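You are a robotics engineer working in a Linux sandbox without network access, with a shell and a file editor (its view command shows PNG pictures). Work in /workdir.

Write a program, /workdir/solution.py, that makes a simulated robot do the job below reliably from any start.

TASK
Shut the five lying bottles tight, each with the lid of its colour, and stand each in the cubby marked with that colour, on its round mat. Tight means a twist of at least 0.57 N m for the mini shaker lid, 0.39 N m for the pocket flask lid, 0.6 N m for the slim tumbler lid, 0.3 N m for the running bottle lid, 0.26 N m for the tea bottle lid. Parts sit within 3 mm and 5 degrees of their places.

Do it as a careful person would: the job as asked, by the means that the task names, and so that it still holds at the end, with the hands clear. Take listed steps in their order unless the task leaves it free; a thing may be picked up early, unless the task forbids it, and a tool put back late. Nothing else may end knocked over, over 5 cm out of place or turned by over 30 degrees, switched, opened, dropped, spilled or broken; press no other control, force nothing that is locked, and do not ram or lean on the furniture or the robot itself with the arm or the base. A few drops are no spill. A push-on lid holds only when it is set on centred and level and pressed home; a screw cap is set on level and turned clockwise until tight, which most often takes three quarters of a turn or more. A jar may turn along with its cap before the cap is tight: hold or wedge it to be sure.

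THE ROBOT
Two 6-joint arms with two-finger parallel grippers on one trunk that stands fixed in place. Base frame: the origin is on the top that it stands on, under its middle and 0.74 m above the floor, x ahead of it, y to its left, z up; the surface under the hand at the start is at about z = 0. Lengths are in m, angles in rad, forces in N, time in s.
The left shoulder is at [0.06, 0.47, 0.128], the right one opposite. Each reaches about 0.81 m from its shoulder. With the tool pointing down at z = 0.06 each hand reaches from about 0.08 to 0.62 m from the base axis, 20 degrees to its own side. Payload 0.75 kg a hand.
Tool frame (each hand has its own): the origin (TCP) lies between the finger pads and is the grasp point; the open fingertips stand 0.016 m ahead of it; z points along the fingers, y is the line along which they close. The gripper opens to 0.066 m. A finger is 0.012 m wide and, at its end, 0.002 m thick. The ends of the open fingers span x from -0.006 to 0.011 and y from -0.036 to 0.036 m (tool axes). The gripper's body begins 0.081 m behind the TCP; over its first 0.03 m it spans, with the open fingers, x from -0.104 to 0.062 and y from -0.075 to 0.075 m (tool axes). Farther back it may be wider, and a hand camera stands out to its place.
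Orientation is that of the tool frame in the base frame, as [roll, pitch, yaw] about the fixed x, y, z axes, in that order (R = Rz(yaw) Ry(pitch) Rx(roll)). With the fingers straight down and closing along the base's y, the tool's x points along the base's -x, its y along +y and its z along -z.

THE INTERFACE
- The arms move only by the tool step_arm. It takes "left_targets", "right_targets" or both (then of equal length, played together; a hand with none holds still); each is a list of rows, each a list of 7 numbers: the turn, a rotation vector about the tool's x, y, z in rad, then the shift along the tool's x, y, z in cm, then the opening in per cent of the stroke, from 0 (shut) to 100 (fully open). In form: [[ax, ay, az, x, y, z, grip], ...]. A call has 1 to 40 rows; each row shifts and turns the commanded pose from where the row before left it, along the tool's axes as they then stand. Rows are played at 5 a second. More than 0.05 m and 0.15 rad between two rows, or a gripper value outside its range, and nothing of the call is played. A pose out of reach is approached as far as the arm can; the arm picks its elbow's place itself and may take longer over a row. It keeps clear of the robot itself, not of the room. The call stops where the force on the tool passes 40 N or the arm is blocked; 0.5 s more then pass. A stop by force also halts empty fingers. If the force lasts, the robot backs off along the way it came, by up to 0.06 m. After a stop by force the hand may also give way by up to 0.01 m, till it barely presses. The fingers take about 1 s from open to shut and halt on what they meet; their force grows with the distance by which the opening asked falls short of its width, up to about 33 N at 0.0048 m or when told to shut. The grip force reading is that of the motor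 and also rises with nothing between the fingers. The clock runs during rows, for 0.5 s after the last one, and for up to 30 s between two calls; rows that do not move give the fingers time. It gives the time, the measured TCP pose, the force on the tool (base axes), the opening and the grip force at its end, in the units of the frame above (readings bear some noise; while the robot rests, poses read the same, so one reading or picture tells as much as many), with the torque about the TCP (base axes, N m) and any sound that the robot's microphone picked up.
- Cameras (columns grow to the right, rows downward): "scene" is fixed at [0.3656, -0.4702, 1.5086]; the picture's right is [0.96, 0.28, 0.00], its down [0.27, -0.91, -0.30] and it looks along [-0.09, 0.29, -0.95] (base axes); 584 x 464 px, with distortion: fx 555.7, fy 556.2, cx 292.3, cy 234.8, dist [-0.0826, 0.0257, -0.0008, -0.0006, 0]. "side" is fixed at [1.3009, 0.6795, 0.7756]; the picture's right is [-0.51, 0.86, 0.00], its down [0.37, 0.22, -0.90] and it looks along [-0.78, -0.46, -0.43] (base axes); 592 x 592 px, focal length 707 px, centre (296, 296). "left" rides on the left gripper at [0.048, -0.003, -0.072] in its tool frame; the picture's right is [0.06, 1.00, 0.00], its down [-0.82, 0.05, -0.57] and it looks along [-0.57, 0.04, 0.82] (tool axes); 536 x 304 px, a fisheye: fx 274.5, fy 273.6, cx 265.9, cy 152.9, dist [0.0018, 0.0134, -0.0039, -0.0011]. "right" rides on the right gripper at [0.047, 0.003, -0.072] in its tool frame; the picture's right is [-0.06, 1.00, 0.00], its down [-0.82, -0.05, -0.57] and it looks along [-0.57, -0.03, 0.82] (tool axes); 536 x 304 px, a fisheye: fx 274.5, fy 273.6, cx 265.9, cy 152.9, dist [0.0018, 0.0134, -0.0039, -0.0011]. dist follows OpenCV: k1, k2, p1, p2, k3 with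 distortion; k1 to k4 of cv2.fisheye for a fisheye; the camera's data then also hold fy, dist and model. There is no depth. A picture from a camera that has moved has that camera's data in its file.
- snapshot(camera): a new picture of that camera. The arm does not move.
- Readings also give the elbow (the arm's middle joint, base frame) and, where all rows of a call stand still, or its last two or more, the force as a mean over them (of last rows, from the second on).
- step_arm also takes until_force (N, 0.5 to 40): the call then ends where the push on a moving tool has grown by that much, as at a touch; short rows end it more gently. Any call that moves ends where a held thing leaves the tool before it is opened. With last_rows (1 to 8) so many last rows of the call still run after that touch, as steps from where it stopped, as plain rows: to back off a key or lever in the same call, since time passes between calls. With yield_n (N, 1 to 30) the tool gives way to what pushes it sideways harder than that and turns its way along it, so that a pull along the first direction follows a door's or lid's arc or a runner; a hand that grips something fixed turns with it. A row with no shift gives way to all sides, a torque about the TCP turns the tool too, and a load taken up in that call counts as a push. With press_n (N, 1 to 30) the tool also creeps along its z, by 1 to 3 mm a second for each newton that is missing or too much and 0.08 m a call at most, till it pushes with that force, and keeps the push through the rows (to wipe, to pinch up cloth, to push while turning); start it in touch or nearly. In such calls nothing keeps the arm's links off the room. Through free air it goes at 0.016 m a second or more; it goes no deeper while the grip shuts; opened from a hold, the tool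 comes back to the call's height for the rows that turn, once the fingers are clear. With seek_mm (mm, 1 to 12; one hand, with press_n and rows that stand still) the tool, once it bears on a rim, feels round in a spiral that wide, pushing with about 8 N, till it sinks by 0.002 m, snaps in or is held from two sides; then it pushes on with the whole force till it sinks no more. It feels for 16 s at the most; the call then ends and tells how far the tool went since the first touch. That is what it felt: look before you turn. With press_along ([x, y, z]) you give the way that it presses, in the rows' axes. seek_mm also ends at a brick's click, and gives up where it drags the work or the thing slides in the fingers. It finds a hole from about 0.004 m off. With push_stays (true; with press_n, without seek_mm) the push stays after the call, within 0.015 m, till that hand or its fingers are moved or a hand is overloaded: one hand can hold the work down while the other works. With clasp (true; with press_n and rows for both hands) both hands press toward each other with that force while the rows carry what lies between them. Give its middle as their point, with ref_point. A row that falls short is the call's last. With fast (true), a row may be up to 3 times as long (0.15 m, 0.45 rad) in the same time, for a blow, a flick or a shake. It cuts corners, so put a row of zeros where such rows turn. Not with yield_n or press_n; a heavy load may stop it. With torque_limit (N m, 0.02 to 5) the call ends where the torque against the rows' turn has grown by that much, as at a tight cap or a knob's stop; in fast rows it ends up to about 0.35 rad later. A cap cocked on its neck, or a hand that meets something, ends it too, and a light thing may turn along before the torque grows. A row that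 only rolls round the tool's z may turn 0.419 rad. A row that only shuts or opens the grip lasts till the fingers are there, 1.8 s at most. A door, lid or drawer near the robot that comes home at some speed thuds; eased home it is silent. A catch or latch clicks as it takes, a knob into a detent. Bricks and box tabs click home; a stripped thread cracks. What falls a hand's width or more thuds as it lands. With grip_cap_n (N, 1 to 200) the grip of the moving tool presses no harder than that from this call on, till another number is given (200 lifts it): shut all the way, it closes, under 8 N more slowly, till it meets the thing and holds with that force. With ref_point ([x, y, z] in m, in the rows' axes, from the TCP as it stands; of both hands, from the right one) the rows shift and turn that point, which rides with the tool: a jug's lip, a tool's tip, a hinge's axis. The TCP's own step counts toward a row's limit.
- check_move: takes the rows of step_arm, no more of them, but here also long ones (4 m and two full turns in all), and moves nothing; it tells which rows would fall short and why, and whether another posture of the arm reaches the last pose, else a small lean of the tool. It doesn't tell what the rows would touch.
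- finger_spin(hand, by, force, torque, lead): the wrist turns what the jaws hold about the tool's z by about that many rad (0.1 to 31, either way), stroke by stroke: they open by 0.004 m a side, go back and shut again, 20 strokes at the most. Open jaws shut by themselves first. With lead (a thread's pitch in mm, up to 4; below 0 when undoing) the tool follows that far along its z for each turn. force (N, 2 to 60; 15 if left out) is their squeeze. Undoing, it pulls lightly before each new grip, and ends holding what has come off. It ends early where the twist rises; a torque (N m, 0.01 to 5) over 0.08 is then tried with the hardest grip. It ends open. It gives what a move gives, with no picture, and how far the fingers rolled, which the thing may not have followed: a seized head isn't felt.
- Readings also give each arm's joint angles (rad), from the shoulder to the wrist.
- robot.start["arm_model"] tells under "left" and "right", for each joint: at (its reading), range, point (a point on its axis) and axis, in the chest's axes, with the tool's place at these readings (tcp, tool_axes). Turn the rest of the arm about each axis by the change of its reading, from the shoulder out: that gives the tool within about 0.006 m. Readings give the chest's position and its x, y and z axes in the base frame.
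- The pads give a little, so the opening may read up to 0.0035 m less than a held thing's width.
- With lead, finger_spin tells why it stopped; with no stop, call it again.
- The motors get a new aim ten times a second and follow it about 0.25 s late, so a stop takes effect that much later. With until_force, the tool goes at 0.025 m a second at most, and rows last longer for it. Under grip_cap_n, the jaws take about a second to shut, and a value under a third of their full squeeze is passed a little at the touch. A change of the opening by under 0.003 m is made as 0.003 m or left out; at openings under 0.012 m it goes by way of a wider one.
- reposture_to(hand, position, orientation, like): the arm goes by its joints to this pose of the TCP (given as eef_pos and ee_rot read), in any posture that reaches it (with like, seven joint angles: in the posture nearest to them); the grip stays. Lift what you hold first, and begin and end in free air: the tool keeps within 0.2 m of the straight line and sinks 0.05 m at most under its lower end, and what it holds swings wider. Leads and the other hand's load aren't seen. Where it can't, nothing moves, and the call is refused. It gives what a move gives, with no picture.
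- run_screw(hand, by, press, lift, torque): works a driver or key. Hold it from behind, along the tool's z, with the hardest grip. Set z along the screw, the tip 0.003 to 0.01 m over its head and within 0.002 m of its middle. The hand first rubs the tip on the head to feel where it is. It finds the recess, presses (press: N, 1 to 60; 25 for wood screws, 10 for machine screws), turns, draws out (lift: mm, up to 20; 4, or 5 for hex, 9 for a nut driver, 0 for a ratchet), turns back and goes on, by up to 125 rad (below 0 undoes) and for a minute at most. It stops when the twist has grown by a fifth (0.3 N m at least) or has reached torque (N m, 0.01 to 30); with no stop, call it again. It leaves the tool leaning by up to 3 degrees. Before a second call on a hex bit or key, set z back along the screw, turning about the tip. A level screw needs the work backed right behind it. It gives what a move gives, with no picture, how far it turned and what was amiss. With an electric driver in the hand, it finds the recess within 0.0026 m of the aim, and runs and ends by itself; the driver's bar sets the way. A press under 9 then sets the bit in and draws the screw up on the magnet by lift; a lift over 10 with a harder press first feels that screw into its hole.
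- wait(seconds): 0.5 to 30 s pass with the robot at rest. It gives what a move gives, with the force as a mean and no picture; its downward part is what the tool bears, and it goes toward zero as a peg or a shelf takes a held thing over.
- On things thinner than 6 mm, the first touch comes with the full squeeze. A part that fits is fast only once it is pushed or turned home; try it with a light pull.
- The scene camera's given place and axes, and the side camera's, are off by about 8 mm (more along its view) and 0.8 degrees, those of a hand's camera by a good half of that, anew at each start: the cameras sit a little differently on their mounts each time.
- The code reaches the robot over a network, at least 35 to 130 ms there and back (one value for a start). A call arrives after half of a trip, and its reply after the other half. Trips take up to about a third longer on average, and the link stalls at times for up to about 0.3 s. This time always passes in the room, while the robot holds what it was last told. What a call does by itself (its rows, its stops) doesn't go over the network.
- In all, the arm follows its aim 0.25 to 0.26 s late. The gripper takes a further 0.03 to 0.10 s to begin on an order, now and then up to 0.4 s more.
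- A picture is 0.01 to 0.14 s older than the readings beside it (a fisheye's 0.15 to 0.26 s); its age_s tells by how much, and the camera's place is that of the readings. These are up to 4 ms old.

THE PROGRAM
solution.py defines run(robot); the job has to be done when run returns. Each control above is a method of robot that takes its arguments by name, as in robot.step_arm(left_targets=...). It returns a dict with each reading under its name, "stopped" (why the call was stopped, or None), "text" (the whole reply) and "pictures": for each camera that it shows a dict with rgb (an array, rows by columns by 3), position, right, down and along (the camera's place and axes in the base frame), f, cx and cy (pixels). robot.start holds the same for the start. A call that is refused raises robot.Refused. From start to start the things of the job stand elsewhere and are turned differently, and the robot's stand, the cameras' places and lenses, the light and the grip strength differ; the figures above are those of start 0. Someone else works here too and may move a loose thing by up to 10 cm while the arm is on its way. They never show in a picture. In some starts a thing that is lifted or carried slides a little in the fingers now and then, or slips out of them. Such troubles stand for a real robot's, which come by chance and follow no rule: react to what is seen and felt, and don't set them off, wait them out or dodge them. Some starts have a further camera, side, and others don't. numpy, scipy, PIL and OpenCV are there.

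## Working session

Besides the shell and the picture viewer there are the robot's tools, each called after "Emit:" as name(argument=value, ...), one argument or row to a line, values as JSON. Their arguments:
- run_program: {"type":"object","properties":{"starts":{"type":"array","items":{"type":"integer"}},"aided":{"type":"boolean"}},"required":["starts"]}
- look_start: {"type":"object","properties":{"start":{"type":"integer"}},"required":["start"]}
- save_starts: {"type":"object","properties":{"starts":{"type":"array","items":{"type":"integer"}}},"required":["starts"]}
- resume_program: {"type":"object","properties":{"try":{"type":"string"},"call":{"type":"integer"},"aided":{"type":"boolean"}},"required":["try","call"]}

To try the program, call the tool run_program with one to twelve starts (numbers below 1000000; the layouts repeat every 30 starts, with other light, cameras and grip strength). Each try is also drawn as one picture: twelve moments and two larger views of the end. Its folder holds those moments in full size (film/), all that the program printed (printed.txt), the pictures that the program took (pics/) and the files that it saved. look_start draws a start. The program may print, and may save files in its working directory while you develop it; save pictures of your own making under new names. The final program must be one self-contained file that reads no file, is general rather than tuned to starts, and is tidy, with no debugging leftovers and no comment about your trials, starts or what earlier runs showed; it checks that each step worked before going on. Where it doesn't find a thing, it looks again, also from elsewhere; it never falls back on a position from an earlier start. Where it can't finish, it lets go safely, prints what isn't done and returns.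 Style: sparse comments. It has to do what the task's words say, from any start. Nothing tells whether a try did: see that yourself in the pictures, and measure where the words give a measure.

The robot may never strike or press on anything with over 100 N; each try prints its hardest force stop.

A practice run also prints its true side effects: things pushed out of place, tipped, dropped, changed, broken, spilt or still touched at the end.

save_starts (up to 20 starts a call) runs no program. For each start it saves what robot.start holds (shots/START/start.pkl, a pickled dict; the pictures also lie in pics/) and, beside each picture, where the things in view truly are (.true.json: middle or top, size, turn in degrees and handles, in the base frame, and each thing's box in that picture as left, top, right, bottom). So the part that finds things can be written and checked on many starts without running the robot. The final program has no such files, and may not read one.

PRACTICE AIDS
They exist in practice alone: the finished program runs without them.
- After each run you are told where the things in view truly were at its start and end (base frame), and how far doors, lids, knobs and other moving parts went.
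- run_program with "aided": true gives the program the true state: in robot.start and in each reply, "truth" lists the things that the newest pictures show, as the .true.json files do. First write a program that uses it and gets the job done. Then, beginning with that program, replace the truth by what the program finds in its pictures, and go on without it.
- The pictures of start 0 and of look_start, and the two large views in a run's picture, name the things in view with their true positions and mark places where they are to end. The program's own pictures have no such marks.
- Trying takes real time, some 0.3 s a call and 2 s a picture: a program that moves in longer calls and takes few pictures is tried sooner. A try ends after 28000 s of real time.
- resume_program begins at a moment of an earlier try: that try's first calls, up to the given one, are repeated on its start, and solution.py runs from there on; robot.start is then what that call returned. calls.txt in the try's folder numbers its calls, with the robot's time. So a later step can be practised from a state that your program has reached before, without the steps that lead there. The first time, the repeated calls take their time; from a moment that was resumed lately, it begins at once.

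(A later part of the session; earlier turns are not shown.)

```bash
cd /workdir; cat src/60_task.py
```

```text
# ---------------------------------------------------------------- the steps of the job

def parked(side):
    return aim([0.27, 0.55 * SIDE[side], 0.3], 0, 90 * DEG)


def lookouts(side):
    s = SIDE[side]
    return [aim([0.38, 0.37 * s, 0.24], 0, 105 * DEG),
            aim([0.38, 0.12 * s, 0.25], -60 * s * DEG, 90 * DEG, -1.2 * s),
            aim([0.37, 0.2 * s, 0.24], -145 * s * DEG, 30 * DEG, np.pi)]


class Job:
    SETBACKS = 12

    def __init__(self, robot):
        self.world = World(robot)
        self.arms, self.bottles, self.lids = self.world.arms, self.world.bottles, self.world.lids

    # ------------------------------------------------------------ looking

    def park(self, *arms):
        for arm in arms or self.arms.values():
            if apart(arm.T, parked(arm.side))[0] > 0.06:
                arm.travel(parked(arm.side))

    def survey(self):
        world = self.world
        fixed = [name for name in world.cameras if name not in SIDE]
        for name in fixed:
            if not world.rack.shape.order:
                world.find_rack(name)
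        self.park()
        for name in fixed:
            if name == fixed[0] or not all(thing.found for thing in world.wanted):
                world.snapshot(name)
                if world.rack.shape.order or world.find_rack(name):
                    world.study(name)
        for arm in self.arms.values():
            for T in lookouts(arm.side):
                arm.travel(T)
                world.snapshot(arm.side)
                if world.rack.shape.order or world.find_rack(arm.side):
                    world.study(arm.side)
            self.park(arm)
        if not world.rack.shape.order:
            raise Trouble('the cubbies are not in sight')

    def watch(self, arm, thing):
        """Looks at a thing through a hand's camera; it has to be there."""
        for _ in range(2):
            seen = self.world.look(arm.side).get(thing)
            if thing.found and (not seen or seen.support > 0.5 * seen.against):
                return
        if not thing.parent:
            thing.found = False
        raise Trouble('the %s is not where it should be' % thing.name)

    # ------------------------------------------------------------ taking and setting down

    def close_on(self, arm, thing, grip, toward):
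        """Shuts the fingers on a thing that lies between them."""
        arm.settle(twirled(thing.T, toward) @ grip)
        arm.grip(0)
        if abs(arm.width + 0.001 - thing.shape.girth(grip[2, 3])) > 0.004:
            raise Trouble('the %s hand did not get hold of the %s' % (arm.side, thing.name))
        self.attach(arm, thing, grip, toward)

    def attach(self, arm, thing, grip, toward):
        T = inverse(arm.T) @ twirled(thing.T, toward)
        centred = apply(T, Z * grip[2, 3])
        T = shift(centred * [1, 0, 1]) @ pose(rotation(-T[1, 2] * np.cross(T[:3, 2], Y)), 0) @ shift(-centred) @ T
        thing.put(T, [0.3 * DEG, 0.8 * DEG, 0.3 * DEG, 0.0012, 0.0003, 0.0012], arm.tool, np.zeros(3))
        arm.load = thing

    def release(self, arm, width=OPEN, floor=0.0):
        """Lets go of a thing that stands upright."""
        thing = arm.load
        arm.grip(width)
        arm.load, foot = None, thing.T[:3, 3]
        self.world.set_at(arm.side, thing, placed(*foot[:2], floor, bearing(thing.T[:3, 0])))

    def pick(self, arm, thing, grip):
        """Comes at a thing by sight, planning anew if it has been moved, and lifts it."""
        for _ in range(4):
            score, toward = plan_pick(self.world, arm.side, thing, grip)
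            if score < 0:
                break
            planned, lean = thing.T, thing.lean

            def stays():
                self.watch(arm, thing)
                return (thing.lean == lean and angle_between(thing.T[:3, 2], planned[:3, 2]) < 0.2
                        and np.linalg.norm(thing.middle - apply(planned, thing.shape.middle)) < 0.02)

            def short_by(distance):
                return twirled(thing.T, toward) @ grip @ shift(-Z * distance)

            clear = 0.045 if thing.shape is thing.model.lid or abs(grip[2, 2]) > 0.99 else 0.06
            arm.travel(short_by(clear), 0.015)
            if not stays():
                continue
            arm.glide(short_by(clear - 0.012))
            if not stays():
                continue
            arm.settle(short_by(clear - 0.015), 0.002)
            arm.glide(short_by(0), 0.04)
            if not stays():
                arm.glide(arm.T @ shift(-Z * clear))
                continue
            self.close_on(arm, thing, grip, toward)
            arm.glide(shift(Z * 0.025) @ arm.T)
            self.watch(arm, thing)
            return
        raise Trouble('the %s hand cannot take the %s' % (arm.side, thing.name))

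    def lower(self, arm, T):
        """Lowers the load from just over the pose T till it is borne."""
        thing, start = arm.load, T @ inverse(arm.load.local)
        for depth in np.arange(0.002, 0.012, 0.003):
            arm.glide(shift(-Z * depth) @ start, 0.03)
            if arm.T[2, 3] > start[2, 3] - depth + 0.0015:
                return
        raise Trouble('the %s meets nothing to stand on' % thing.name)

    def stand(self, arm, T):
        """Carries the load to the upright pose T and lets go of it there."""
        thing = arm.load
        arm.travel(shift(Z * 0.025) @ T @ inverse(thing.local), 0.015)
        self.watch(arm, thing)
        arm.glide(shift(Z * 0.006) @ T @ inverse(thing.local))
        self.lower(arm, T)
        self.release(arm)

    def move(self, thing, side, grip):
        arm = self.arms[side]
        thing.moves += 1
        self.park(self.arms[OTHER[side]])
        self.pick(arm, thing, grip)
        self.put_aside(arm)

    def put_aside(self, arm):
        thing = arm.load
        value, T = plan_spot(self.world, arm.side, thing, inverse(thing.local))
        if value < 0:
            raise Trouble('no place for the %s' % thing.name)
        self.stand(arm, T)
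        arm.glide(arm.T @ shift(-Z * 0.05))
        self.watch(arm, thing)

    # ------------------------------------------------------------ shutting a bottle

    def shut(self, bottle, side, grip, station):
        holder, screwer, model = self.arms[side], self.arms[OTHER[side]], bottle.model
        lid = self.lids.get(model.tint)
        if lid:
            self.park(holder)
            self.pick(screwer, lid, crown_grip(lid))
            screwer.travel(self.waiting_pose(screwer), 0.015)
        else:
            self.park(screwer)
        self.pick(holder, bottle, grip)
        self.stand(holder, station)
        self.watch(holder, bottle)
        self.close_on(holder, bottle, grip, station[:3, 0])
        if lid:
            self.set_on(screwer, bottle, lid)
        else:
            screwer.travel(self.crown(bottle, SWEEP[0], 0.035), 0.01)
            self.watch(screwer, bottle)
        self.screw(screwer, bottle)
        screwer.glide(shift(Z * 0.035) @ screwer.T)
        self.release(holder)
        holder.glide(holder.T @ shift(-Z * 0.055))
        self.watch(holder, bottle)

    def waiting_pose(self, arm):
        poses = placed(*grid([0.34, 0.38, 0.42], np.array([0.18, 0.24, 0.3]) * SIDE[arm.side]), 0.19) @ grip_at(0, 90)
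        space = self.world.space(arm.side, [arm.load], arm.width, (arm.load.local, arm.load.shape))
        return poses[space.rating(poses).argmax()]

    def crown(self, bottle, heading, above=0.0):
        return twirled(bottle.T, level(heading)) @ shift(Z * above) @ crown_grip(bottle)

    def set_on(self, arm, bottle, lid):
        """Sets the held lid on the bottle's neck."""
        world, model = self.world, bottle.model
        heading = 20 * DEG * SIDE[arm.side]

        def over(height, aside=0.0):
            mouth = twirled(bottle.T, level(heading)) @ shift([0, aside, bottle.shape.height + height])
            return mouth @ inverse(lid.local)

        def depth():
            return bottle.shape.height - apply(inverse(bottle.T), lid.T[:3, 3])[2]

        arm.travel(over(0.014, 0.04 * SIDE[arm.side]), 0.01)
        self.watch(arm, bottle)
        arm.glide(over(0.008))
        for _ in range(2):
            self.watch(arm, lid)
            arm.settle(over(0.005))
        arm.glide(over(-0.008), 0.02)
        if depth() < 0.0055:
            arm.play([], 2, press_n=6, seek_mm=5)
        if depth() < 0.0055:
            arm.glide(over(0.015))
            raise Trouble('the %s does not go onto the neck' % lid.name)
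        arm.load, bottle.shape = None, model.shut
        del world.lids[model.tint]

    def screw(self, arm, bottle):
        """Turns the lid clockwise, stroke by stroke, till it takes its twist."""
        model, turned, idle, firm = bottle.model, 0, [], 0
        while turned < 7 * np.pi and firm < 3:
            if arm.opening:
                arm.roll(bearing(-arm.T[:3, 0]) - SWEEP[0], 0.35)
                arm.settle(self.crown(bottle, SWEEP[0], max(0, model.travel - model.lead * turned) - 0.002), 0.002)
                arm.grip(0)
                if abs(arm.width + 0.001 - 2 * model.lid.radius) > 0.004:
                    raise Trouble('the %s hand did not get hold of the %s lid' % (arm.side, model.name))
            start = bearing(-arm.T[:3, 0])
            stopped = arm.roll(start - SWEEP[-1], 0.13, model.lead, torque_limit=0.15)
            turned += start - bearing(-arm.T[:3, 0])
            print('stroke', round(turned, 2), arm.twist, stopped)
            if not stopped:
                idle.append(arm.twist)
            else:
                taken = self.tighten(arm, 1.3 * model.twist, min(idle, default=0.2))
                bottle.tight = taken >= 1.3 * model.twist
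                firm += taken > 0.5 * model.twist
            arm.grip(OPEN)
            if bottle.tight:
                return
        raise Trouble('the %s lid does not get tight' % model.name)

    def tighten(self, arm, twist, idle):
        """Inches on till the twist beyond the wrist's own friction is reached; gives the most that was felt."""
        felt = [0]
        while len(felt) < 18 and felt[-1] < twist:
            arm.roll(0.025, 0.013)
            felt.append(arm.twist - idle)
        print('inch', np.round(felt, 2), idle)
        return max(felt)

    # ------------------------------------------------------------ standing a bottle in its cubby

    def off_mat(self, bottle):
        return np.linalg.norm((bottle.T - cubby(self.world, bottle, 0))[:2, 3])

    def slide(self, arm, place, grip, way, start, end):
        path = solve_joints(arm.side, lane(place, grip, way, np.linspace(start, end, 9)))
        if not followable(path):
            raise Trouble('the %s arm cannot follow the way to the cubby' % arm.side)
        arm.follow(path, 0.04)

    def seat(self, arm, T):
        """Lowers the load onto the pose T, and again with a better aim if it strays on the way down."""
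        bottle, stray = arm.load, np.zeros(3)
        for _ in range(3):
            aimed = shift(-stray / 2) @ T
            arm.settle(shift(Z * 0.004) @ aimed @ inverse(bottle.local), 0.0015)
            self.lower(arm, aimed)
            stray = (bottle.T - T)[:3, 3] * [1, 1, 0]
            if np.linalg.norm(stray) < 0.0014:
                return

    def shelve(self, bottle, side, grip, heading):
        world, arm = self.world, self.arms[side]

        def hover():
            return shift(Z * 0.004) @ cubby(world, bottle, heading)

        self.park(self.arms[OTHER[side]])
        self.pick(arm, bottle, grip)
        room, way = plan_lane(world, side, bottle, inverse(bottle.local), hover(), True)
        if room < -0.003:
            raise Trouble('the way to the %s cubby is not free' % bottle.model.tint)
        arm.travel(lane(hover(), inverse(bottle.local), way, np.ones(1))[0], 0.012)
        for start, end in ((1, 0.8), (0.8, 0.4), (0.4, 0)):
            self.watch(arm, bottle)
            self.slide(arm, hover(), inverse(bottle.local), way, start, end)
        for attempt in range(4):
            self.watch(arm, bottle)
            self.seat(arm, cubby(world, bottle, heading))
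            self.release(arm, release_width(bottle, grip), Rack.FLOOR)
            self.watch(arm, bottle)
            place = twirled(bottle.T, hover()[:3, 0])
            out = plan_lane(world, side, bottle, grip, place, False)[1]
            self.slide(arm, place, grip, out, 0, 0.6)
            self.watch(arm, bottle)
            print('off mat', (bottle.T - cubby(self.world, bottle, 0))[:2, 3] * 1000)
            if self.off_mat(bottle) < 0.0016 + 0.0003 * attempt or attempt == 3:
                break
            self.slide(arm, twirled(bottle.T, hover()[:3, 0]), grip, out, 0.6, 0)
            self.close_on(arm, bottle, grip, hover()[:3, 0])
            arm.glide(shift(Z * 0.004) @ arm.T)
        self.slide(arm, place, grip, out, 0.6, 1)
        self.watch(arm, bottle)
        bottle.shelved = True
        arm.grip(OPEN)

    # ------------------------------------------------------------ choosing what to do

    def next_step(self):
        world = self.world
        pending = [bottle for bottle in self.bottles.values() if bottle.found and not bottle.shelved]
        shut = [bottle for bottle in pending if bottle.tight]
        for bottle in sorted(shut, key=lambda b: abs(b.middle[1])):
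            if bottle.lean == UPRIGHT:
                score, plan = plan_shelving(world, bottle)
                if score > FEASIBLE:
                    return self.shelve, plan
        for bottle in shut:
            if bottle.lean != UPRIGHT or abs(bottle.middle[1]) < 0.3 and bottle.moves < 3:
                score, plan = plan_moving(world, bottle)
                if score > 0:
                    return self.move, plan
        ready = [b for b in pending if not b.tight and (b.model.tint not in self.lids or self.lids[b.model.tint].found)]
        score, plan = max((plan_shutting(world, bottle) for bottle in ready), key=lambda p: p[0], default=(-1, None))
        print('shutting', score)
        if score > 0.005:
            return self.shut, plan
        awkward = [thing for thing in world.things if not thing.shelved and thing.moves < 3]
        for thing in sorted(awkward, key=lambda t: 0.2 * t.moves + abs(t.middle[1])):
            value, move = plan_moving(world, thing)
            if value > 0 and (score < FEASIBLE or not thing.moves):
                return self.move, move
        if score > FEASIBLE:
            return self.shut, plan
        raise Trouble('nothing more is in sight and within reach')

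    def let_go(self):
        """Sets down whatever is still held and takes both hands out of the way."""
        for arm in sorted(self.arms.values(), key=lambda arm: -arm.T[2, 3]):
            thing = arm.load
            if thing and arm.width < 0.02:
                thing.rest_at(resting(thing.shape, thing.lean, *thing.middle[:2], 0), 0.1)
                arm.load, thing.found = None, False
            elif thing and thing.lean == UPRIGHT and thing.T[2, 3] < 0.004:
                self.release(arm)
            elif thing:
                self.put_aside(arm)
            arm.grip(OPEN)
            self.park(arm)

    def work(self):
        for _ in range(self.SETBACKS):
            try:
                self.let_go()
                self.survey()
                while not all(bottle.shelved for bottle in self.bottles.values()):
                    step, plan = self.next_step()
                    print('STEP', step.__name__, plan[0].name, plan[1], self.world.reading['clock'])
                    step(*plan)
                return
            except (Trouble, self.world.robot.Refused) as trouble:
                print('Setback:', trouble)


def run(robot):
    job = Job(robot)
    job.work()
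    job.let_go()
    for bottle in job.bottles.values():
        if not bottle.shelved:
            print('Not done: the %s is not %s.' % (bottle.name, 'in its cubby' if bottle.tight else 'shut and in its cubby'))
```

```bash
cd /workdir; cat dev/wrap.py dev/events.py dev/rep.py dev/sim.py dev/build.py dev/g.sh dev/d2.py; ls runs; ls shots | head -50; df -h /workdir | tail -1
```

```text
"""dev harness: logs, overlays, errors against the truth, saved states"""
import core, pickle, time, builtins, traceback
from core import *
from base import Log
from aid import truth_frame,diff
np.set_printoptions(precision=2,suppress=True,linewidth=200)
G={}
def note(*a): builtins.print(G['r'].n,*a,file=G['f'],flush=True)
def say(*a):
    note(*a)
    if a[0] in ('STEP','Setback:') or str(a[0]).startswith('Not'): builtins.print(G['r'].n,*[str(x)[:150] for x in a])
    if a[0]=='Setback:': note(traceback.format_exc(limit=-4))
core.print=say
def short(t): return t.shape.tint[:2]+('L' if t.shape is t.model.lid else 'S' if t.shape is t.model.shut else '') if hasattr(t,'model') else 'rack'
_snap=World.snapshot
def snap(w,name):
    res=w.robot.snapshot(camera=name); w.views[name]=View(res['pictures'][name],w.views[name].white); G['truth']={t['name']:t for t in res.get('truth',[])}
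World.snapshot=snap
_study=World.study
def study(w,name):
    T0=w.cameras[name].T; S=_study(w,name); out=[]
    for t,x in S.items():
        if x.support+x.against<8: continue
        e=''; tr=G.get('truth',{}).get(getattr(t,'name',0))
        if tr and t.found:
            sh,T=truth_frame(tr)
            if 'lid' in t.name: T=shift([*tr['centre'][:2],tr['foot_top_z'][0]])
            e='(%.0f,%.0f,%.0f'%tuple((t.T-T)[:3,3]*1000)+('|%.0fd)'%(angle_between(t.T[:3,2],T[:3,2])/DEG) if angle_between(t.T[:3,2],T[:3,2])>1.5*DEG else ')')
        out.append('%s%s:%d/%d%s'%(short(t),'*'*bool(t.parent),x.support,x.against,e))
    note('look',name,'d%.1f'%(apart(T0,w.cameras[name].T)[0]*1000),' '.join(out),' '.join('MISS '+short(t) for t in w.wanted if not t.found))
    if S: np.save('dbg_%03d.npy'%w.robot.n,np.vstack([np.c_[x.pixels,np.where(x.sure<.3,0,1+(np.abs(x.miss)>1))] for x in S.values()]))
    return S
World.study=study
def save(job):
    r=job.world.robot; job.world.robot=None; pickle.dump(job,open('w_%03d.pkl'%r.n,'wb')); job.world.robot=r
def trace(cls,name,keep=False):
    f=getattr(cls,name)
    def g(s,*a,**k):
        note('>',name,*[getattr(x,'side',None) or short(x) for x in a if isinstance(x,(Arm,Thing))])
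        if keep: save(s)
        return f(s,*a,**k)
    g.__name__=name; setattr(cls,name,g)
for n in ('pick','stand','close_on','release','put_aside','let_go','survey'): trace(Job,n)
for n in ('next_step','set_on','screw'): trace(Job,n,True)
_glide=Arm.glide
def glide(a,T,*x,**k):
    _glide(a,T,*x,**k); note('  glide',a.side[0],diff(T,a.T).round(1),'q3 %.2f'%a.q[2])
Arm.glide=glide
def start(robot):
    G['r']=Log(robot); G['f']=open('debug.txt','w'); G['t']=time.time(); return G['r']
def resume(robot,run,n):
    r=start(robot); r.n=n; job=pickle.load(open('/workdir/runs/%s/w_%03d.pkl'%(run,n),'rb')); job.world.robot=r
    for t in job.world.wanted:
        m=MODELS[t.model.tint]; t.shape=m.lid if t.shape is t.model.lid else m.shut if t.shape is t.model.shut else m.bottle; t.model=m
    return job
def steps(job,count=99):
    while count and not all(b.shelved for b in job.bottles.values()):
        step,plan=job.next_step(); say('STEP',step.__name__,plan[0].name,plan[1]); step(*plan); count-=1
def full(robot,setbacks=3):
    Job.SETBACKS=setbacks; core.run(start(robot)); builtins.print('end',G['r'].n,G['r'].last['clock'],'real %.0f'%(time.time()-G['t']))
"""records what changes the belief, so that it can be replayed with other vision code"""
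import core,pickle
from core import *
EV=[]; ST={}
def key(t): return (t.model.tint,t.shape is t.model.lid)
def flags(w):
    f={k:(b.shape is b.model.shut,b.shelved) for k,b in w.bottles.items()}
    if f!=ST.get('f'): ST['f']=f; put('flags',f)
def put(*e):
    EV.append(e)
    if 'file' in ST: pickle.dump(e,ST['file']); ST['file'].flush()
def hook(cls,name,rec):
    f=getattr(cls,name)
    def g(s,*a,**k):
        w=getattr(s,'world',s); flags(w); e=rec(s,*a,**k); out=f(s,*a,**k); put(e[0],w.robot.n,*e[1:]); return out
    g.__name__=name; setattr(cls,name,g)
def install(path):
    ST['file']=open(path,'wb')
    hook(Arm,'call',lambda s,control,passed=(),**k:('call',s.side,list(passed)))
    hook(World,'snapshot',lambda s,name:('snap',name))
    hook(World,'study',lambda s,name:('study',name))
    hook(World,'find_rack',lambda s,name:('find_rack',name))
    hook(Job,'attach',lambda s,arm,t,grip,toward:('attach',arm.side,key(t),grip,toward))
    hook(Job,'release',lambda s,arm,width=OPEN,floor=0.0:('release',arm.side,floor))
if __name__=='__main__':
    import sys
    from base import readlog
    run='/workdir/runs/'+sys.argv[1]; L=readlog(run)
    class End(BaseException): pass
    class Fake:
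        class Refused(Exception): pass
        n=0; start=L[0][3]
        def __getattr__(s,name):
            def f(**kw):
                s.n+=1
                if s.n>=len(L): raise End('end')
                if L[s.n][1]!=name or set(L[s.n][2])!=set(kw): raise End('diverged')
                return L[s.n][3]
            return f
    core.print=lambda *a:None; Job.SETBACKS=4; install(run+'/events.pkl'); r=Fake()
    try: core.run(r)
    except (End,Trouble) as e: print(e)
    print(run,r.n,len(L))
"""open-loop replay of a run's events with the present vision code"""
import core,pickle,sys,collections,time
from core import *
from base import readlog
np.set_printoptions(precision=1,suppress=True,linewidth=200)
LIDH={'pink':.029,'blue':.0325,'cream':.027,'green':.0347,'orange':.0285}
def short(t): return t.shape.tint[:2]+('L' if t.shape is t.model.lid else 'S' if t.shape is t.model.shut else '') if hasattr(t,'model') else 'rack'
def centre(t): return apply(t.T,Z*(LIDH[t.model.tint] if t.shape is t.model.lid else t.model.bottle.height)/2)
def events(run):
    out=[]
    with open(run+'/events.pkl','rb') as f:
        while True:
            try: out.append(pickle.load(f))
            except EOFError: return out
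def replay(name,last=9999,out=None,hook=None,dbg=True):
    run='/workdir/runs/'+name; L={n:res for n,k,kw,res in readlog(run)}
    class R: start=L[0]
    job=Job(R()); w=job.world; Arm.grip=lambda s,width:None; truth={t['name']:t for t in L[0].get('truth',[])}; rec=[]; lids=dict(w.lids)
    for e in events(run):
        if e[0]=='flags':
            for k,(shut,shelved) in e[1].items():
                b=w.bottles[k]; b.shelved=shelved
                if shut and b.shape is not b.model.shut:
                    b.shape=b.model.shut; l=w.lids.pop(k)
                    for a in w.arms.values():
                        if a.load is l: a.load=None
            continue
        kind,n=e[:2]
        if n>last: break
        if kind=='call':
            class Rb:
                def go(s): return L[n]
            w.robot=Rb(); w.arms[e[2]].call('go',e[3])
        elif kind=='snap':
            w.views[e[2]]=View(L[n]['pictures'][e[2]],w.views[e[2]].white); truth={t['name']:t for t in L[n].get('truth',[])}
        elif kind=='find_rack': w.find_rack(e[2])
        elif kind=='attach':
            t=(lids if e[3][1] else w.bottles)[e[3][0]]; t.found=True; job.attach(w.arms[e[2]],t,e[4],e[5])
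        elif kind=='release':
            if w.arms[e[2]].load: job.release(w.arms[e[2]],floor=e[3])
        elif kind=='study':
            if hook: hook(n,e[2],w,truth)
            S=w.study(e[2]); p=w.rack.T[:2,3]; gauge=np.r_[p-[min((.164,.214),key=lambda v:abs(v-p[0])),min((0,.05),key=lambda v:abs(v-p[1]))],0]; o=[]
            for t,x in S.items():
                if x.support+x.against<8: continue
                tr=truth.get(getattr(t,'name',0)); s=''
                if tr and t.found:
                    d=(apply(inverse(w.rack.T),centre(t))+np.r_[p,0]-gauge-tr['centre'])*1000; tilt=angle_between(t.T[:3,2],Z)/DEG-tr['tilt']
                    s='(%.0f,%.0f,%.0f'%tuple(d)+('|%.0f)'%tilt if abs(tilt)>1.2 else ')'); rec.append((name,n,e[2],short(t),bool(t.parent),x.support,x.against,x.count,*d,tilt,tr['centre'][0]-(p-gauge[:2])[0]<.02 and abs(tr['centre'][1])<.36,tr['tilt'],t.shelved))
                o.append('%s%s:%d/%d%s'%(short(t),'*'*bool(t.parent),x.support,x.against,s))
            if out: print(n,'look',e[2],*o,*['MISS '+short(t) for t in w.wanted if not t.found],file=out,flush=True)
            if S and dbg: np.save(run+'/dbg_%03d.npy'%n,np.vstack([np.c_[x.pixels,np.where(x.sure<.3,0,1+(np.abs(x.miss)>2.4*x.noise))] for x in S.values()]))
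    return job,rec
def summary(rec):
    G=collections.defaultdict(list)
    for r in rec:
        if r[2] in SIDE and r[7]>40 and not r[14] and not (r[0]=='018_start4' and r[3]=='blS'): G[(r[3],'hand' if r[4] else 'cubby' if r[12] else 'lying' if r[13]>45 else 'table')].append(r[5:12])
    for k in sorted(G,key=lambda k:(k[1],k[0])):
        a=np.array(G[k],float); r=np.hypot(a[:,3],a[:,4])
        print('%-4s%-6s n%3d sup %.2f ag %.2f worst ag/sup %.2f  xy med %.1f p90 %.1f max %.1f  z %.1f+-%.1f tilt rms %.1f max %.1f'%(*k,len(a),(a[:,0]/a[:,2]).mean(),(a[:,1]/a[:,2]).mean(),(a[:,1]/(a[:,0]+5)).max(),np.median(r),np.percentile(r,90),r.max(),np.median(a[:,5]),a[:,5].std(),np.sqrt((a[:,6]**2).mean()),np.abs(a[:,6]).max()))
def one(name): return replay(name,out=open('/workdir/runs/%s/rep.txt'%name,'w'))[1]
if __name__=='__main__':
    from multiprocessing import Pool
    t0=time.time(); rec=sum(Pool(2).map(one,sys.argv[1].split(','),1),[]); pickle.dump(rec,open('/tmp/rec.pkl','wb')); summary(rec); print('t',time.time()-t0)
"""kinematic dry run: perfect arms, no vision"""
import core
from core import *
import pickle,json,time,sys,glob
from aid import truth_frame
from p1 import world
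class Fake:
    class Refused(Exception): pass
    def __init__(s,start): s.start=start; s.r={k:v for k,v in start.items() if k!='pictures'}; s.cmd={h:read_pose(start,h) for h in SIDE}; s.n=0; s.turn=0; s.low=1
    def step_arm(s,**kw):
        h='left' if 'left_targets' in kw else 'right'; rows=kw[h+'_targets']; assert 1<=len(rows)<=40,len(rows); r=dict(s.r); r['stopped']=None; s.n+=1; a=s.job.arms[h]
        for row in rows:
            assert np.linalg.norm(row[3:6])<=5 and (np.linalg.norm(row[:3])<=.15 or abs(row[2])<.419 and not any(row[:2]+row[3:6])),row
            s.cmd[h]=s.cmd[h]@pose(rotation(row[:3]),np.array(row[3:6])/100); r['clock']+=.2
            if 'torque_limit' in kw:
                s.turn+=row[2]
                if s.turn>9: r['stopped']='torque'; s.turn=0; break
        T=s.cmd[h]
        if a.load and a.load.lean==UPRIGHT:
            z=(T@a.load.local)[2,3]; fl=.012*(a.load.T[0,3]<s.job.world.rack.T[0,3]+.05 and abs(a.load.T[1,3])<.35)
            T=s.cmd[h]=shift(Z*max(0,fl-z))@T
        r['clock']+=.5; r[h+'_eef_pos']=T[:3,3]; r[h+'_ee_rot']=Rotation.from_matrix(T[:3,:3]).as_euler('xyz'); r[h+'_joint angles']=np.insert(solve_joints(h,T),2,0)
        g=rows[-1][6]*.00066; r[h+'_ft_torque']=[0,0,1.2 if len(rows)==3 else .17]
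        if g==0:
            t=min(s.job.world.things,key=lambda t:t.shape.distance(apply(inverse(t.T),T[:3,3]))); g=t.shape.girth(min(apply(inverse(t.T),T[:3,3])[2],t.model.seat+t.model.skirt-.003)) if not a.load else r[h+'_width']
        r[h+'_width']=g; s.r=r; return r
core.yielding=lambda side,q:(np.full(6,1e-9),np.zeros(6)); Linkage.PLAY=np.zeros(6)
out=[]
def say(*a):
    if a[0] in('STEP','Setback:'): out.append(' '.join(map(str,a[1:4 if a[0]=='STEP' else 9])).replace('running bottle','G').replace('mini shaker','P').replace('pocket flask','B').replace('slim tumbler','C').replace('tea bottle','O').replace(' left','<').replace(' right','>').replace(' lid','l'))
    if a[0]=='shutting': out.append('(%.0f)'%(a[1]*1000))
core.print=say
def make(s):
    w0=world(s); w0.study('scene'); p=w0.rack.T[:2,3]; p=[min((.164,.214),key=lambda v:abs(v-p[0])),min((0,.05),key=lambda v:abs(v-p[1]))]
    f=Fake(w0.robot.start); j=Job(f); f.job=j; w=j.world; w.belief.x[:]=0; w.rack.shape=w0.rack.shape; w.rack.put(shift([*p,0]),np.zeros(6))
    w1=world(s)
    for t,u in zip(w.wanted,w1.wanted): t.rest_at(u.T,.001)
    w.look=lambda n:{}; w.snapshot=w.study=lambda n:{}
    return j,f,p
if __name__=='__main__':
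  for s in map(int,sys.argv[1].split(',')):
    t0=time.time(); out.clear(); j,f,p=make(s); Job.SETBACKS=3
    try: j.work()
    except Exception as e:
        import traceback; traceback.print_exc()
    print(s,p,'OK' if all(b.shelved for b in j.bottles.values()) else 'FAIL','calls',f.n,'t %.0f cpu %.0f'%(f.r['clock'],time.time()-t0),', '.join(out),flush=True)
import glob,sys
src=''.join(open(f).read() for f in sorted(glob.glob('/workdir/src/*.py'))).rstrip()+'\n'
open('/workdir/dev/core.py','w').write(src)
if len(sys.argv)>1 and sys.argv[1]=='final': open('/workdir/solution.py','w').write(src)
#!/bin/bash
# g.sh RUN from to [width]
awk -v a=$2 -v b=$3 '($1 ~ /^[0-9]+$/ && $1>=a && $1<=b)' /workdir/runs/$1/debug.txt | cut -c1-${4:-170}
from core import *
import pickle,json,time,sys,glob
from aid import truth_frame,diff
from base import readlog
class R: pass
def errs(w,tr,rel):
    out=[];E=[]
    for t in w.wanted:
        nm=t.model.name+' lid'*int(t.shape.height<.05); k=t.model.tint[:2]+'L'*int(t.shape.height<.05)
        if not t.found: out.append(k+' MISSING'); continue
        sh,T=truth_frame(tr[nm]); E.append((k,t.middle-apply(T,sh.middle),angle_between(T[:3,2],t.T[:3,2])/DEG))
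    med=np.median([e[1] for e in E],0)
    return 'med %s max %.1f'%((med[:2]*1000).round(1),max(np.linalg.norm(e[1]-med) for e in E)*1000), out+['%s %.0fmm %.0fdeg'%(nm,np.linalg.norm(d-med)*1000,a) for nm,d,a in E if np.linalg.norm(d-med)>.015 or a>5]
for s in sys.argv[1].split(','):
    run='/workdir/runs/016_start'+s; L=readlog(run); r=R(); r.start=L[0][3]; t0=time.time(); tr={t['name']:t for t in r.start['truth']}
    w=World(r); w.find_rack('scene'); k=0
    for n,name,kw,res in L[1:]:
        if 'clock' in res:
            w.reading=res
            for h in SIDE: w.arms[h].linkage.advance([read_joints(res,h)])
        for c,p in res.get('pictures',{}).items():
            w.views[c]=View(p,w.views[c].white); S=w.study(c); k+=1
            np.save(run+'/dbg_%03d.npy'%n,np.vstack([np.c_[x.pixels,np.where(x.sure<.3,0,1+(np.abs(x.miss)>1))] for x in S.values()]))
            e=errs(w,tr,0)
            if k in (1,5) or e[1]: print(s,n,c,*e,(w.rack.T[:2,3]*1000).round(1) if k==5 else '','%.0fs'%(time.time()-t0),flush=True)
    print(s,[(t.model.tint,round(float(t.facing),2)) for t in w.things if t.two_faced])
002_start1
004_start0
005_start6
006_start0
007_start0
008_start0
009_start0
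010_start0
011_start6
012_start0
013_start0
014_start0
015_start0
016_start1
016_start13
016_start17
016_start2
016_start20
016_start26
016_start28
016_start3
016_start39
016_start4
016_start6
016_start9
017_start0
018_start1
018_start2
018_start4
018_start6
0
1
10
11
12
13
14
15
16
17
18
19
2
20
21
22
23
24
25
26
27
28
29
3
30
31
32
33
34
35
36
37
38
39
4
5
6
7
8
9
/dev/vda        252G  4.0G   78G   5% /
```

View /workdir/start0/pics/000_scene.png

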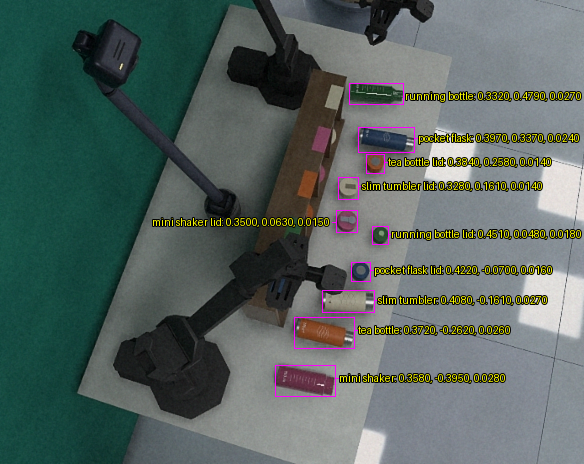

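```bash
cd /workdir; ls runs/017_start0 | head -20; cat dev/p1.py dev/aid.py dev/base.py | head -150; cat dev/t10.py
```

```text
calls.txt
dbg_005.npy
dbg_007.npy
dbg_009.npy
dbg_012.npy
dbg_014.npy
dbg_017.npy
dbg_019.npy
dbg_021.npy
dbg_029.npy
dbg_032.npy
dbg_034.npy
dbg_037.npy
dbg_045.npy
dbg_047.npy
dbg_051.npy
dbg_058.npy
dbg_060.npy
dbg_064.npy
dbg_097.npy
from core import *
import pickle,json,time,sys
from aid import truth_frame
class R: pass
def world(s):
    r=R(); r.start=pickle.load(open('/workdir/shots/%d/start.pkl'%s,'rb')); w=World(r); w.find_rack('scene')
    tr={}
    import glob
    for f in glob.glob('/workdir/shots/%d/pics/*.true.json'%s):
        j=json.load(open(f)); j=j if isinstance(j,list) else j['things']
        tr.update({t['name']:t for t in j})
    for t in w.wanted:
        nm=t.model.name+' lid'*int(t.shape.height<.05)
        if nm in tr: t.rest_at(truth_frame(tr[nm])[1],.001)
        else: print('no truth',nm)
    return w
if __name__=='__main__':
  for s in map(int,sys.argv[1].split(',')):
    w=world(s); print(s,w.rack.T[:2,3].round(3),[(t.model.tint[:2],t.middle[:2].round(2).tolist()) for t in w.things])
"""dev world initialised from the truth"""
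from core import *
from base import Log
import pickle
np.set_printoptions(precision=2,suppress=True,linewidth=200)
COL={m.name:t for t,m in MODELS.items()}
def truth_frame(t):
    c=np.array(t['centre'],float)
    if 'lid' in t['name']: return MODELS[COL[t['name'][:-4]]].lid,shift([c[0],c[1],t['foot_top_z'][0]])
    b=MODELS[COL[t['name']]].bottle; T=turn(2,(t['yaw']-90)*DEG)@turn(1,t['tilt']*DEG)
    return b,shift(c-T[:3,2]*b.height/2)@T
def diff(A,B): return np.r_[(B[:3,3]-A[:3,3])*1000,rotvec(B[:3,:3]@A[:3,:3].T)/DEG]
class Aid:
    def __init__(s,robot,rx,ry):
        s.robot=Log(robot); st=s.reading=robot.start; B=s.belief=Belief(); s.arms={h:Arm(s,h) for h in SIDE}; s.cams={}; s.white={}; s.things={}
        for t in st.get('truth',[]):
            sh,T=truth_frame(t); s.things[t['name']]=Frame(B,T,[0,0,.01*('lid' not in t['name']),.0005,.0005,0],shape=sh)
        s.rack=Frame(B,shift([rx,ry,0]),[0,0,.002,.001,.001,0],shape=Rack(['blue','green','orange','pink','cream']))
        for c,p in st['pictures'].items():
            v=View(p); s.white[c]=v.white
            if c in SIDE:
                tool=s.arms[c].tool; s.cams[c]=Frame(B,inverse(read_pose(st,c))@v.stated,[.3*DEG]*3+[.005]*3,tool); S,B.P=fit(v,s.cams[c],[tool])
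            else: s.cams[c]=Frame(B,v.stated,[.6*DEG]*3+[.008]*3)
            S,B.P=fit(v,s.cams[c],[s.rack,*s.things.values()])
    def look(s,c,only=None):
        r=s.robot.snapshot(camera=c); s.truth={t['name']:t for t in r.get('truth',[])}; v=View(r['pictures'][c],s.white[c])
        T0=s.cams[c].T; S,s.belief.P=fit(v,s.cams[c],only or [s.rack,*s.things.values()])
        print(s.robot.n,'look',c,'innov',diff(T0,s.cams[c].T),' '.join('%s%s:%d/%d'%(getattr(t.shape,'tint','rack')[:2],'L'*int(getattr(t.shape,'height',1)<.05),x.support,x.against) for t,x in S.items() if x.support+x.against>8))
        if S: np.save('dbg_%03d.npy'%s.robot.n,np.vstack([np.c_[x.pixels,np.where(x.sure<.3,0,1+(np.abs(x.miss)>1))] for x in S.values()]))
        return S
    def space(s,arm,ignore=()):
        o=s.arms[OTHER[arm.side]]
        return Space(arm.side,arm.width,s.rack,[(t.T,t.shape) for t in s.things.values() if t is not arm.load and t not in ignore],o.spheres(),arm.load and (arm.load.local,arm.load.shape))
    def save(s):
        r=s.robot; s.robot=None; pickle.dump(s,open('w_%03d.pkl'%r.n,'wb')); s.robot=r; print('saved',r.n)
    def tr(s,*names):
        r=s.robot.snapshot(camera='side'); s.truth={t['name']:t for t in r.get('truth',[])}
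        return [(t['centre'],t['yaw'],t['tilt'],t['foot_top_z'],{k:v for k,v in t.items() if k not in ('name','centre','yaw','tilt','foot_top_z','size','box')}) for n in names for t in [s.truth.get(n)] if t]
def resume(robot,run,n):
    w=pickle.load(open('/workdir/runs/%s/w_%03d.pkl'%(run,n),'rb')); w.robot=Log(robot); w.robot.n=n; return w
import numpy as np, pickle, time, os
from scipy.spatial.transform import Rotation as Rot
np.set_printoptions(precision=4, suppress=True, linewidth=200)
SIDE={'left':1,'right':-1}
LO=np.array([-3.054,-1.815,0.035,-3.054,-1.832,-3.054]); HI=np.array([3.054,1.221,3.106,3.054,2.199,3.054])
def rx(a): c,s=np.cos(a),np.sin(a); return np.array([[1,0,0],[0,c,-s],[0,s,c]])
def ry(a): c,s=np.cos(a),np.sin(a); return np.array([[c,0,s],[0,1,0],[-s,0,c]])
def rz(a): c,s=np.cos(a),np.sin(a); return np.array([[c,-s,0],[s,c,0],[0,0,1]])
def pose(R,p): T=np.eye(4); T[:3,:3]=R; T[:3,3]=p; return T
def inv(T): return pose(T[:3,:3].T,-T[:3,:3].T@T[:3,3])
def logR(R): return Rot.from_matrix(R).as_rotvec()
def expR(v): return Rot.from_rotvec(v).as_matrix()
def frames(h,q):
    s=-SIDE[h]; sh=np.array([0.06,0.47*SIDE[h],0.128])
    R1=rz(s*q[0]); R2=R1@ry(q[1]); el=sh+R2@[0.05955,0,0.3]; R3=R2@ry(q[2]); R4=R3@rz(s*q[3]); w=el+R3[:,2]*0.3
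    R5=R4@ry(q[4]); R6=R5@rz(s*q[5])
    return [pose(R1,sh),pose(R2,sh),pose(R3,el),pose(R4,el),pose(R5,w),pose(R6,w+R6[:,2]*0.1997)]
def fk(h,q): return frames(h,q)[-1]
def ik(h,T):
    s=-SIDE[h]; w=T[:3,3]-T[:3,2]*0.1997-[0.06,0.47*SIDE[h],0.128]
    a=np.arctan2(w[1],w[0]); r=np.hypot(w[0],w[1]); d=np.hypot(r,w[2]); L=np.hypot(.3,.05955); o=np.arctan2(.05955,.3)
    if d>L+.3-1e-4: return []
    b=np.arctan2(r,w[2])-np.arccos((L*L+d*d-.09)/(2*L*d)); q2=b-o; q3=np.arccos((d*d-L*L-.09)/(2*L*.3))+o
    M=(rz(a)@ry(q2+q3)).T@T[:3,:3]; out=[]
    for sg in (1,-1):
        q5=sg*np.arccos(np.clip(M[2,2],-1,1)); q4=np.arctan2(sg*M[1,2],sg*M[0,2]); q6=np.arctan2(sg*M[2,1],-sg*M[2,0])
        q=np.array([s*a,q2,q3,s*q4,q5,s*q6])
        if (q>LO).all() and (q<HI).all(): out.append(q)
    return out
def tool(p,yaw=0,pitch=90,roll=0):
    """pointing toward yaw, pitched down by pitch; roll 0: camera underneath / behind"""
    return pose(rz(np.radians(yaw))@ry(np.radians(90+pitch))@rz(np.radians(roll)),p)
class Log:
    def __init__(s,robot):
        s.r=robot; s.start=robot.start; s.Refused=robot.Refused; s.f=open('log.pkl','wb'); s.n=0; s.last=robot.start; s.put('start',{},robot.start)
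    def put(s,name,kw,res):
        pickle.dump((s.n,name,kw,res),s.f); s.f.flush()
    def __getattr__(s,name):
        def f(**kw):
            res=getattr(s.r,name)(**kw); s.n+=1; s.put(name,kw,res)
            if 'clock' in res: s.last=res
            return res
        return f
def readlog(path):
    out=[]
    with open(path+'/log.pkl','rb') as f:
        while True:
            try: out.append(pickle.load(f))
            except EOFError: return out
def meas(r,h): return pose(Rot.from_euler('xyz',r[h+'_ee_rot']).as_matrix(),r[h+'_eef_pos'])
def joints(r,h): return np.delete(np.array(r[h+'_joint angles']),2)
def rows(A,B,g,step=0.03,turn=0.12):
    d=B[:3,3]-A[:3,3]; w=logR(A[:3,:3].T@B[:3,:3]); n=int(max(1,np.ceil(np.linalg.norm(d)/step),np.ceil(np.linalg.norm(w)/turn)))
    return [list(w/n)+list((A[:3,:3]@expR(w*i/n)).T@d/n*100)+[g] for i in range(n)]
def err(A,B): return np.r_[(B[:3,3]-A[:3,3])*1000,np.degrees(logR(B[:3,:3]@A[:3,:3].T))]
class Arm:
    def __init__(s,robot,h): s.r=robot; s.h=h; s.cmd=meas(robot.start,h); s.g=100
    @property
    def T(s): return meas(s.r.last,s.h)
    @property
    def q(s): return joints(s.r.last,s.h)
    def play(s,R,**kw):
        for i in range(0,len(R),40):
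            r=s.r.step_arm(**{s.h+'_targets':R[i:i+40]},**kw)
            if r['stopped']: print('STOP',r['stopped']); break
        return r
    def line(s,T,step=0.03,rest=0,**kw):
        r=s.play(rows(s.cmd,T,s.g,step)+[[0]*6+[s.g]]*rest,**kw); s.cmd=T.copy(); return r
    def jmove(s,T):
        q0=ik(s.h,s.cmd); q0=min(q0,key=lambda q:np.abs(q-s.q).sum()); q1=min(ik(s.h,T),key=lambda q:np.abs(q-q0).sum())
        n=int(np.ceil(np.abs(q1-q0).max()/0.08))+1; R=[]
        for i in range(1,n+1):
            B=fk(s.h,q0+(q1-q0)*i/n); R+=rows(s.cmd,B,s.g,0.048,0.148); s.cmd=B
        return s.play(R+[[0]*6+[s.g]]*2)
    def grip(s,g,n=2,**kw): s.g=g; return s.play([[0]*6+[g]]*n,**kw)
    def snap(s): return s.r.snapshot(camera=s.h)
    def rep(s,tag=''):
        r=s.r.last; print(s.r.n,tag,s.h,'t',r['clock'],'err',err(s.cmd,s.T).round(1),'F',r[s.h+'_contact_force'],'w',r[s.h+'_width'],'q',s.q.round(2))
from core import *
import sys
class F: pass
order=['blue','green','orange','pink','cream']
def parts(side,rack,T,w):
    q=solve_joints(side,T); c,r=arm_spheres(side,q,w); d=rack.shape.distance(apply(inverse(rack.T),c.reshape(-1,3))).reshape(c.shape[:-1])-r
    d=np.minimum(d,c[...,2]-r)+.004*(COVER_SLIDE!=0); k=np.nan_to_num(d,nan=-1).argmin(-1); g=np.nan_to_num(d,nan=-1).min(-1)-.25*np.nan_to_num(.75-q[...,2]).clip(0)**2
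    g[~((q>LOW)&(q<HIGH)).all(-1)]=-1
    return g,np.where(COVER_SLIDE[k]!=0,'f',np.where(COVER_AT[k,0]>.025,'c',np.where(COVER_AT[k,2]==-.092,'r',COVER_LINK[k].astype(str)))),q[...,2]
for tint,side,racks in (('orange','left',((.214,0),(.214,.05),(.164,0))),('green','right',((.214,.05),(.164,.05))),('pink','left',((.214,0),)),('cream','left',((.164,.05),)),('blue','right',((.164,0),))):
  m=MODELS[tint]
  for rx,ry in racks:
    rack=F(); rack.T=shift([rx,ry,0]); rack.shape=Rack(order); p=apply(rack.T,rack.shape.mat(tint))
    print(tint,rx,ry,'pitch 5..35')
    for h in (m.seat-.04,m.seat-.022,m.seat+m.skirt*.3,m.seat+m.skirt*.6):
      row=[]
      for pitch in range(5,36,5):
            G=grip_at(h,pitch,True,.006); cam=m.shut.distance(apply(G,np.array([.048,0,-.072]))); H=np.arange(-12,13,2)
            g,k,q3=parts(side,rack,shift(p)@turn(2,(180+H)*DEG)@G,m.shut.girth(h)+.006); b=g.argmax()
            row.append('%5.1f%s%+3d(%2.0f)'%(g[b]*1000,k[b],H[b],cam*1000))
      print('  %.3f'%h,' '.join(row))
```

```bash
cd /workdir; for r in 017_start0 018_start1 018_start2 018_start4 018_start6; do echo $r; grep -E "> screw|> set_on|inch" runs/$r/debug.txt | cut -c1-190; done; cat dev/inch.py dev/tr.py
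```

```text
017_start0
56 > set_on right bl blL
70 > screw right blS
92 inch [0.   0.21 0.31 0.2  0.36 0.53] 0.1304671110789389
172 > set_on left pi piL
186 > screw left piS
212 inch [ 0.   -0.23  0.43  0.55  0.61  0.64  0.73  0.74] 0.20122887311989449
290 > set_on left cr crL
304 > screw left crS
337 inch [0.   0.07 0.27 0.19 0.42 0.31 0.56 0.6  0.65 0.68 0.72 0.67 0.44 0.42 0.47 0.68 0.85] 0.11357152760575112
423 > set_on left or orL
439 > screw left orS
459 inch [0.   0.01 0.3  0.34] 0.18006482379939337
018_start1
60 > set_on left pi piL
72 > screw left piS
96 inch [0.   0.13 0.48 0.55 0.55 0.69 0.68 0.8 ] 0.08913592331799926
164 > set_on left or orL
175 > screw left orS
198 inch [ 0.   -0.02  0.3   0.35] 0.1501888920153145
295 > set_on right bl blL
310 > screw right blS
340 inch [0.   0.21 0.3  0.45 0.34 0.38 0.41 0.23 0.38 0.33 0.34 0.37 0.33 0.4  0.44 0.52] 0.08905311710365128
413 > set_on left cr crL
429 > screw left crS
454 inch [0.   0.34 0.45 0.66 0.7  0.52 0.8 ] 0.10174974945958454
581 > set_on right gr grL
597 > screw right grS
623 inch [0.   0.27 0.34 0.38 0.47] 0.07303754252817181
018_start2
57 > set_on right bl blL
67 > screw right blS
89 inch [0.   0.29 0.42 0.46 0.47 0.5  0.51] 0.10985591783421388
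156 > set_on left cr crL
173 > screw left crS
208 inch [ 0.   -0.21  0.44  0.49  0.57  0.45  0.66  0.71  0.58  0.76  0.32  0.42  0.37  0.36  0.37  0.49  0.83] 0.1552711519894034
361 > set_on left or orL
370 > screw left orS
391 inch [ 0.   -0.    0.33  0.34  0.38] 0.15353381063509097
018_start4
59 > set_on right bl blL
71 > screw right blS
143 > screw right blS
157 inch [ 0.   -0.04  0.25  0.22  0.21  0.17  0.23  0.45  0.49  0.54] 0.2
254 > set_on left pi piL
266 > screw left piS
287 inch [ 0.   -0.1   0.44  0.5   0.58  0.69  0.74] 0.15606433956830823
427 > set_on right gr grL
438 > screw right grS
461 inch [ 0.   -0.    0.03  0.02 -0.01  0.02  0.21  0.22  0.08  0.05  0.03 -0.01  0.01  0.01  0.01  0.04  0.27  0.38] 0.12844936892134542
484 inch [0.   0.07 0.37 0.41] 0.11798590378105518
018_start6
53 > set_on left pi piL
68 > screw left piS
94 inch [ 0.   -0.22  0.33  0.68  0.76] 0.1426776266281404
173 > set_on left or orL
184 > screw left orS
205 inch [0.   0.22 0.29 0.31 0.37] 0.1183541693399543
321 > set_on right bl blL
332 > screw right blS
356 inch [0.   0.23 0.33 0.37 0.41 0.47 0.48 0.49 0.55] 0.12792493082496295
434 > set_on left cr crL
446 > screw left crS
480 inch [0.   0.12 0.33 0.25 0.57 0.6  0.67 0.31 0.51 0.66 0.7  0.63 0.55 0.38 0.4  0.48 0.82] 0.14705703630660796
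558 > set_on right gr grL
from base import *
import sys
run,nm,a,b=sys.argv[1],sys.argv[2],int(sys.argv[3]),int(sys.argv[4])
for n,k,kw,res in readlog('/workdir/runs/'+run):
    if a<=n<=b and k=='step_arm':
        h='left' if 'left_targets' in kw else 'right'; o='right' if h=='left' else 'left'; T={t['name']:t for t in res.get('truth',[])}; B,D=T.get(nm),T.get(nm+' lid')
        print(n,h[0],'tq %.2f'%res[h+'_ft_torque'][2],'J6 %.3f'%res[h+'_joint angles'][6],'yaw %.1f'%np.degrees(res[h+'_ee_rot'][2]),'F',np.round(res[h+'_contact_force']).astype(int),'g',res[h+'_gripper_force'],'| H tq %.2f'%res[o+'_ft_torque'][2],(np.array(res[o+'_eef_pos'])*1000).round().astype(int),'|',B and (B['yaw'],B['tilt'],[round(1000*c) for c in B['centre']]),D and (D['yaw'],round(1000*D['foot_top_z'][0])),'STOP'*bool(res['stopped']))
from base import *
import sys
run,names,a,b=sys.argv[1],sys.argv[2].split(','),int(sys.argv[3]),int(sys.argv[4]); last=None
for n,k,kw,res in readlog('/workdir/runs/'+run):
    if a<=n<=b:
        o=[]
        for t in res.get('truth',[]):
            if t['name'] in names: o.append('%s y%d t%d z%s'%([int(round(1000*c)) for c in t['centre']],t['yaw'],t['tilt'],[int(round(1000*c)) for c in t['foot_top_z']]))
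        h='left' if 'left_targets' in kw else 'right' if 'right_targets' in kw else None
        x='' if not h else '%s w%.1f F%s Tq%s %s %s'%(h[0],res[h+'_width']*1000,np.round(res[h+'_contact_force']).astype(int).tolist(),res[h+'_ft_torque'],res['stopped'] or '',res.get('sound') or '')
        if x or o!=last: print(n,' | '.join(o) if o!=last else '=',x)
        last=o
```

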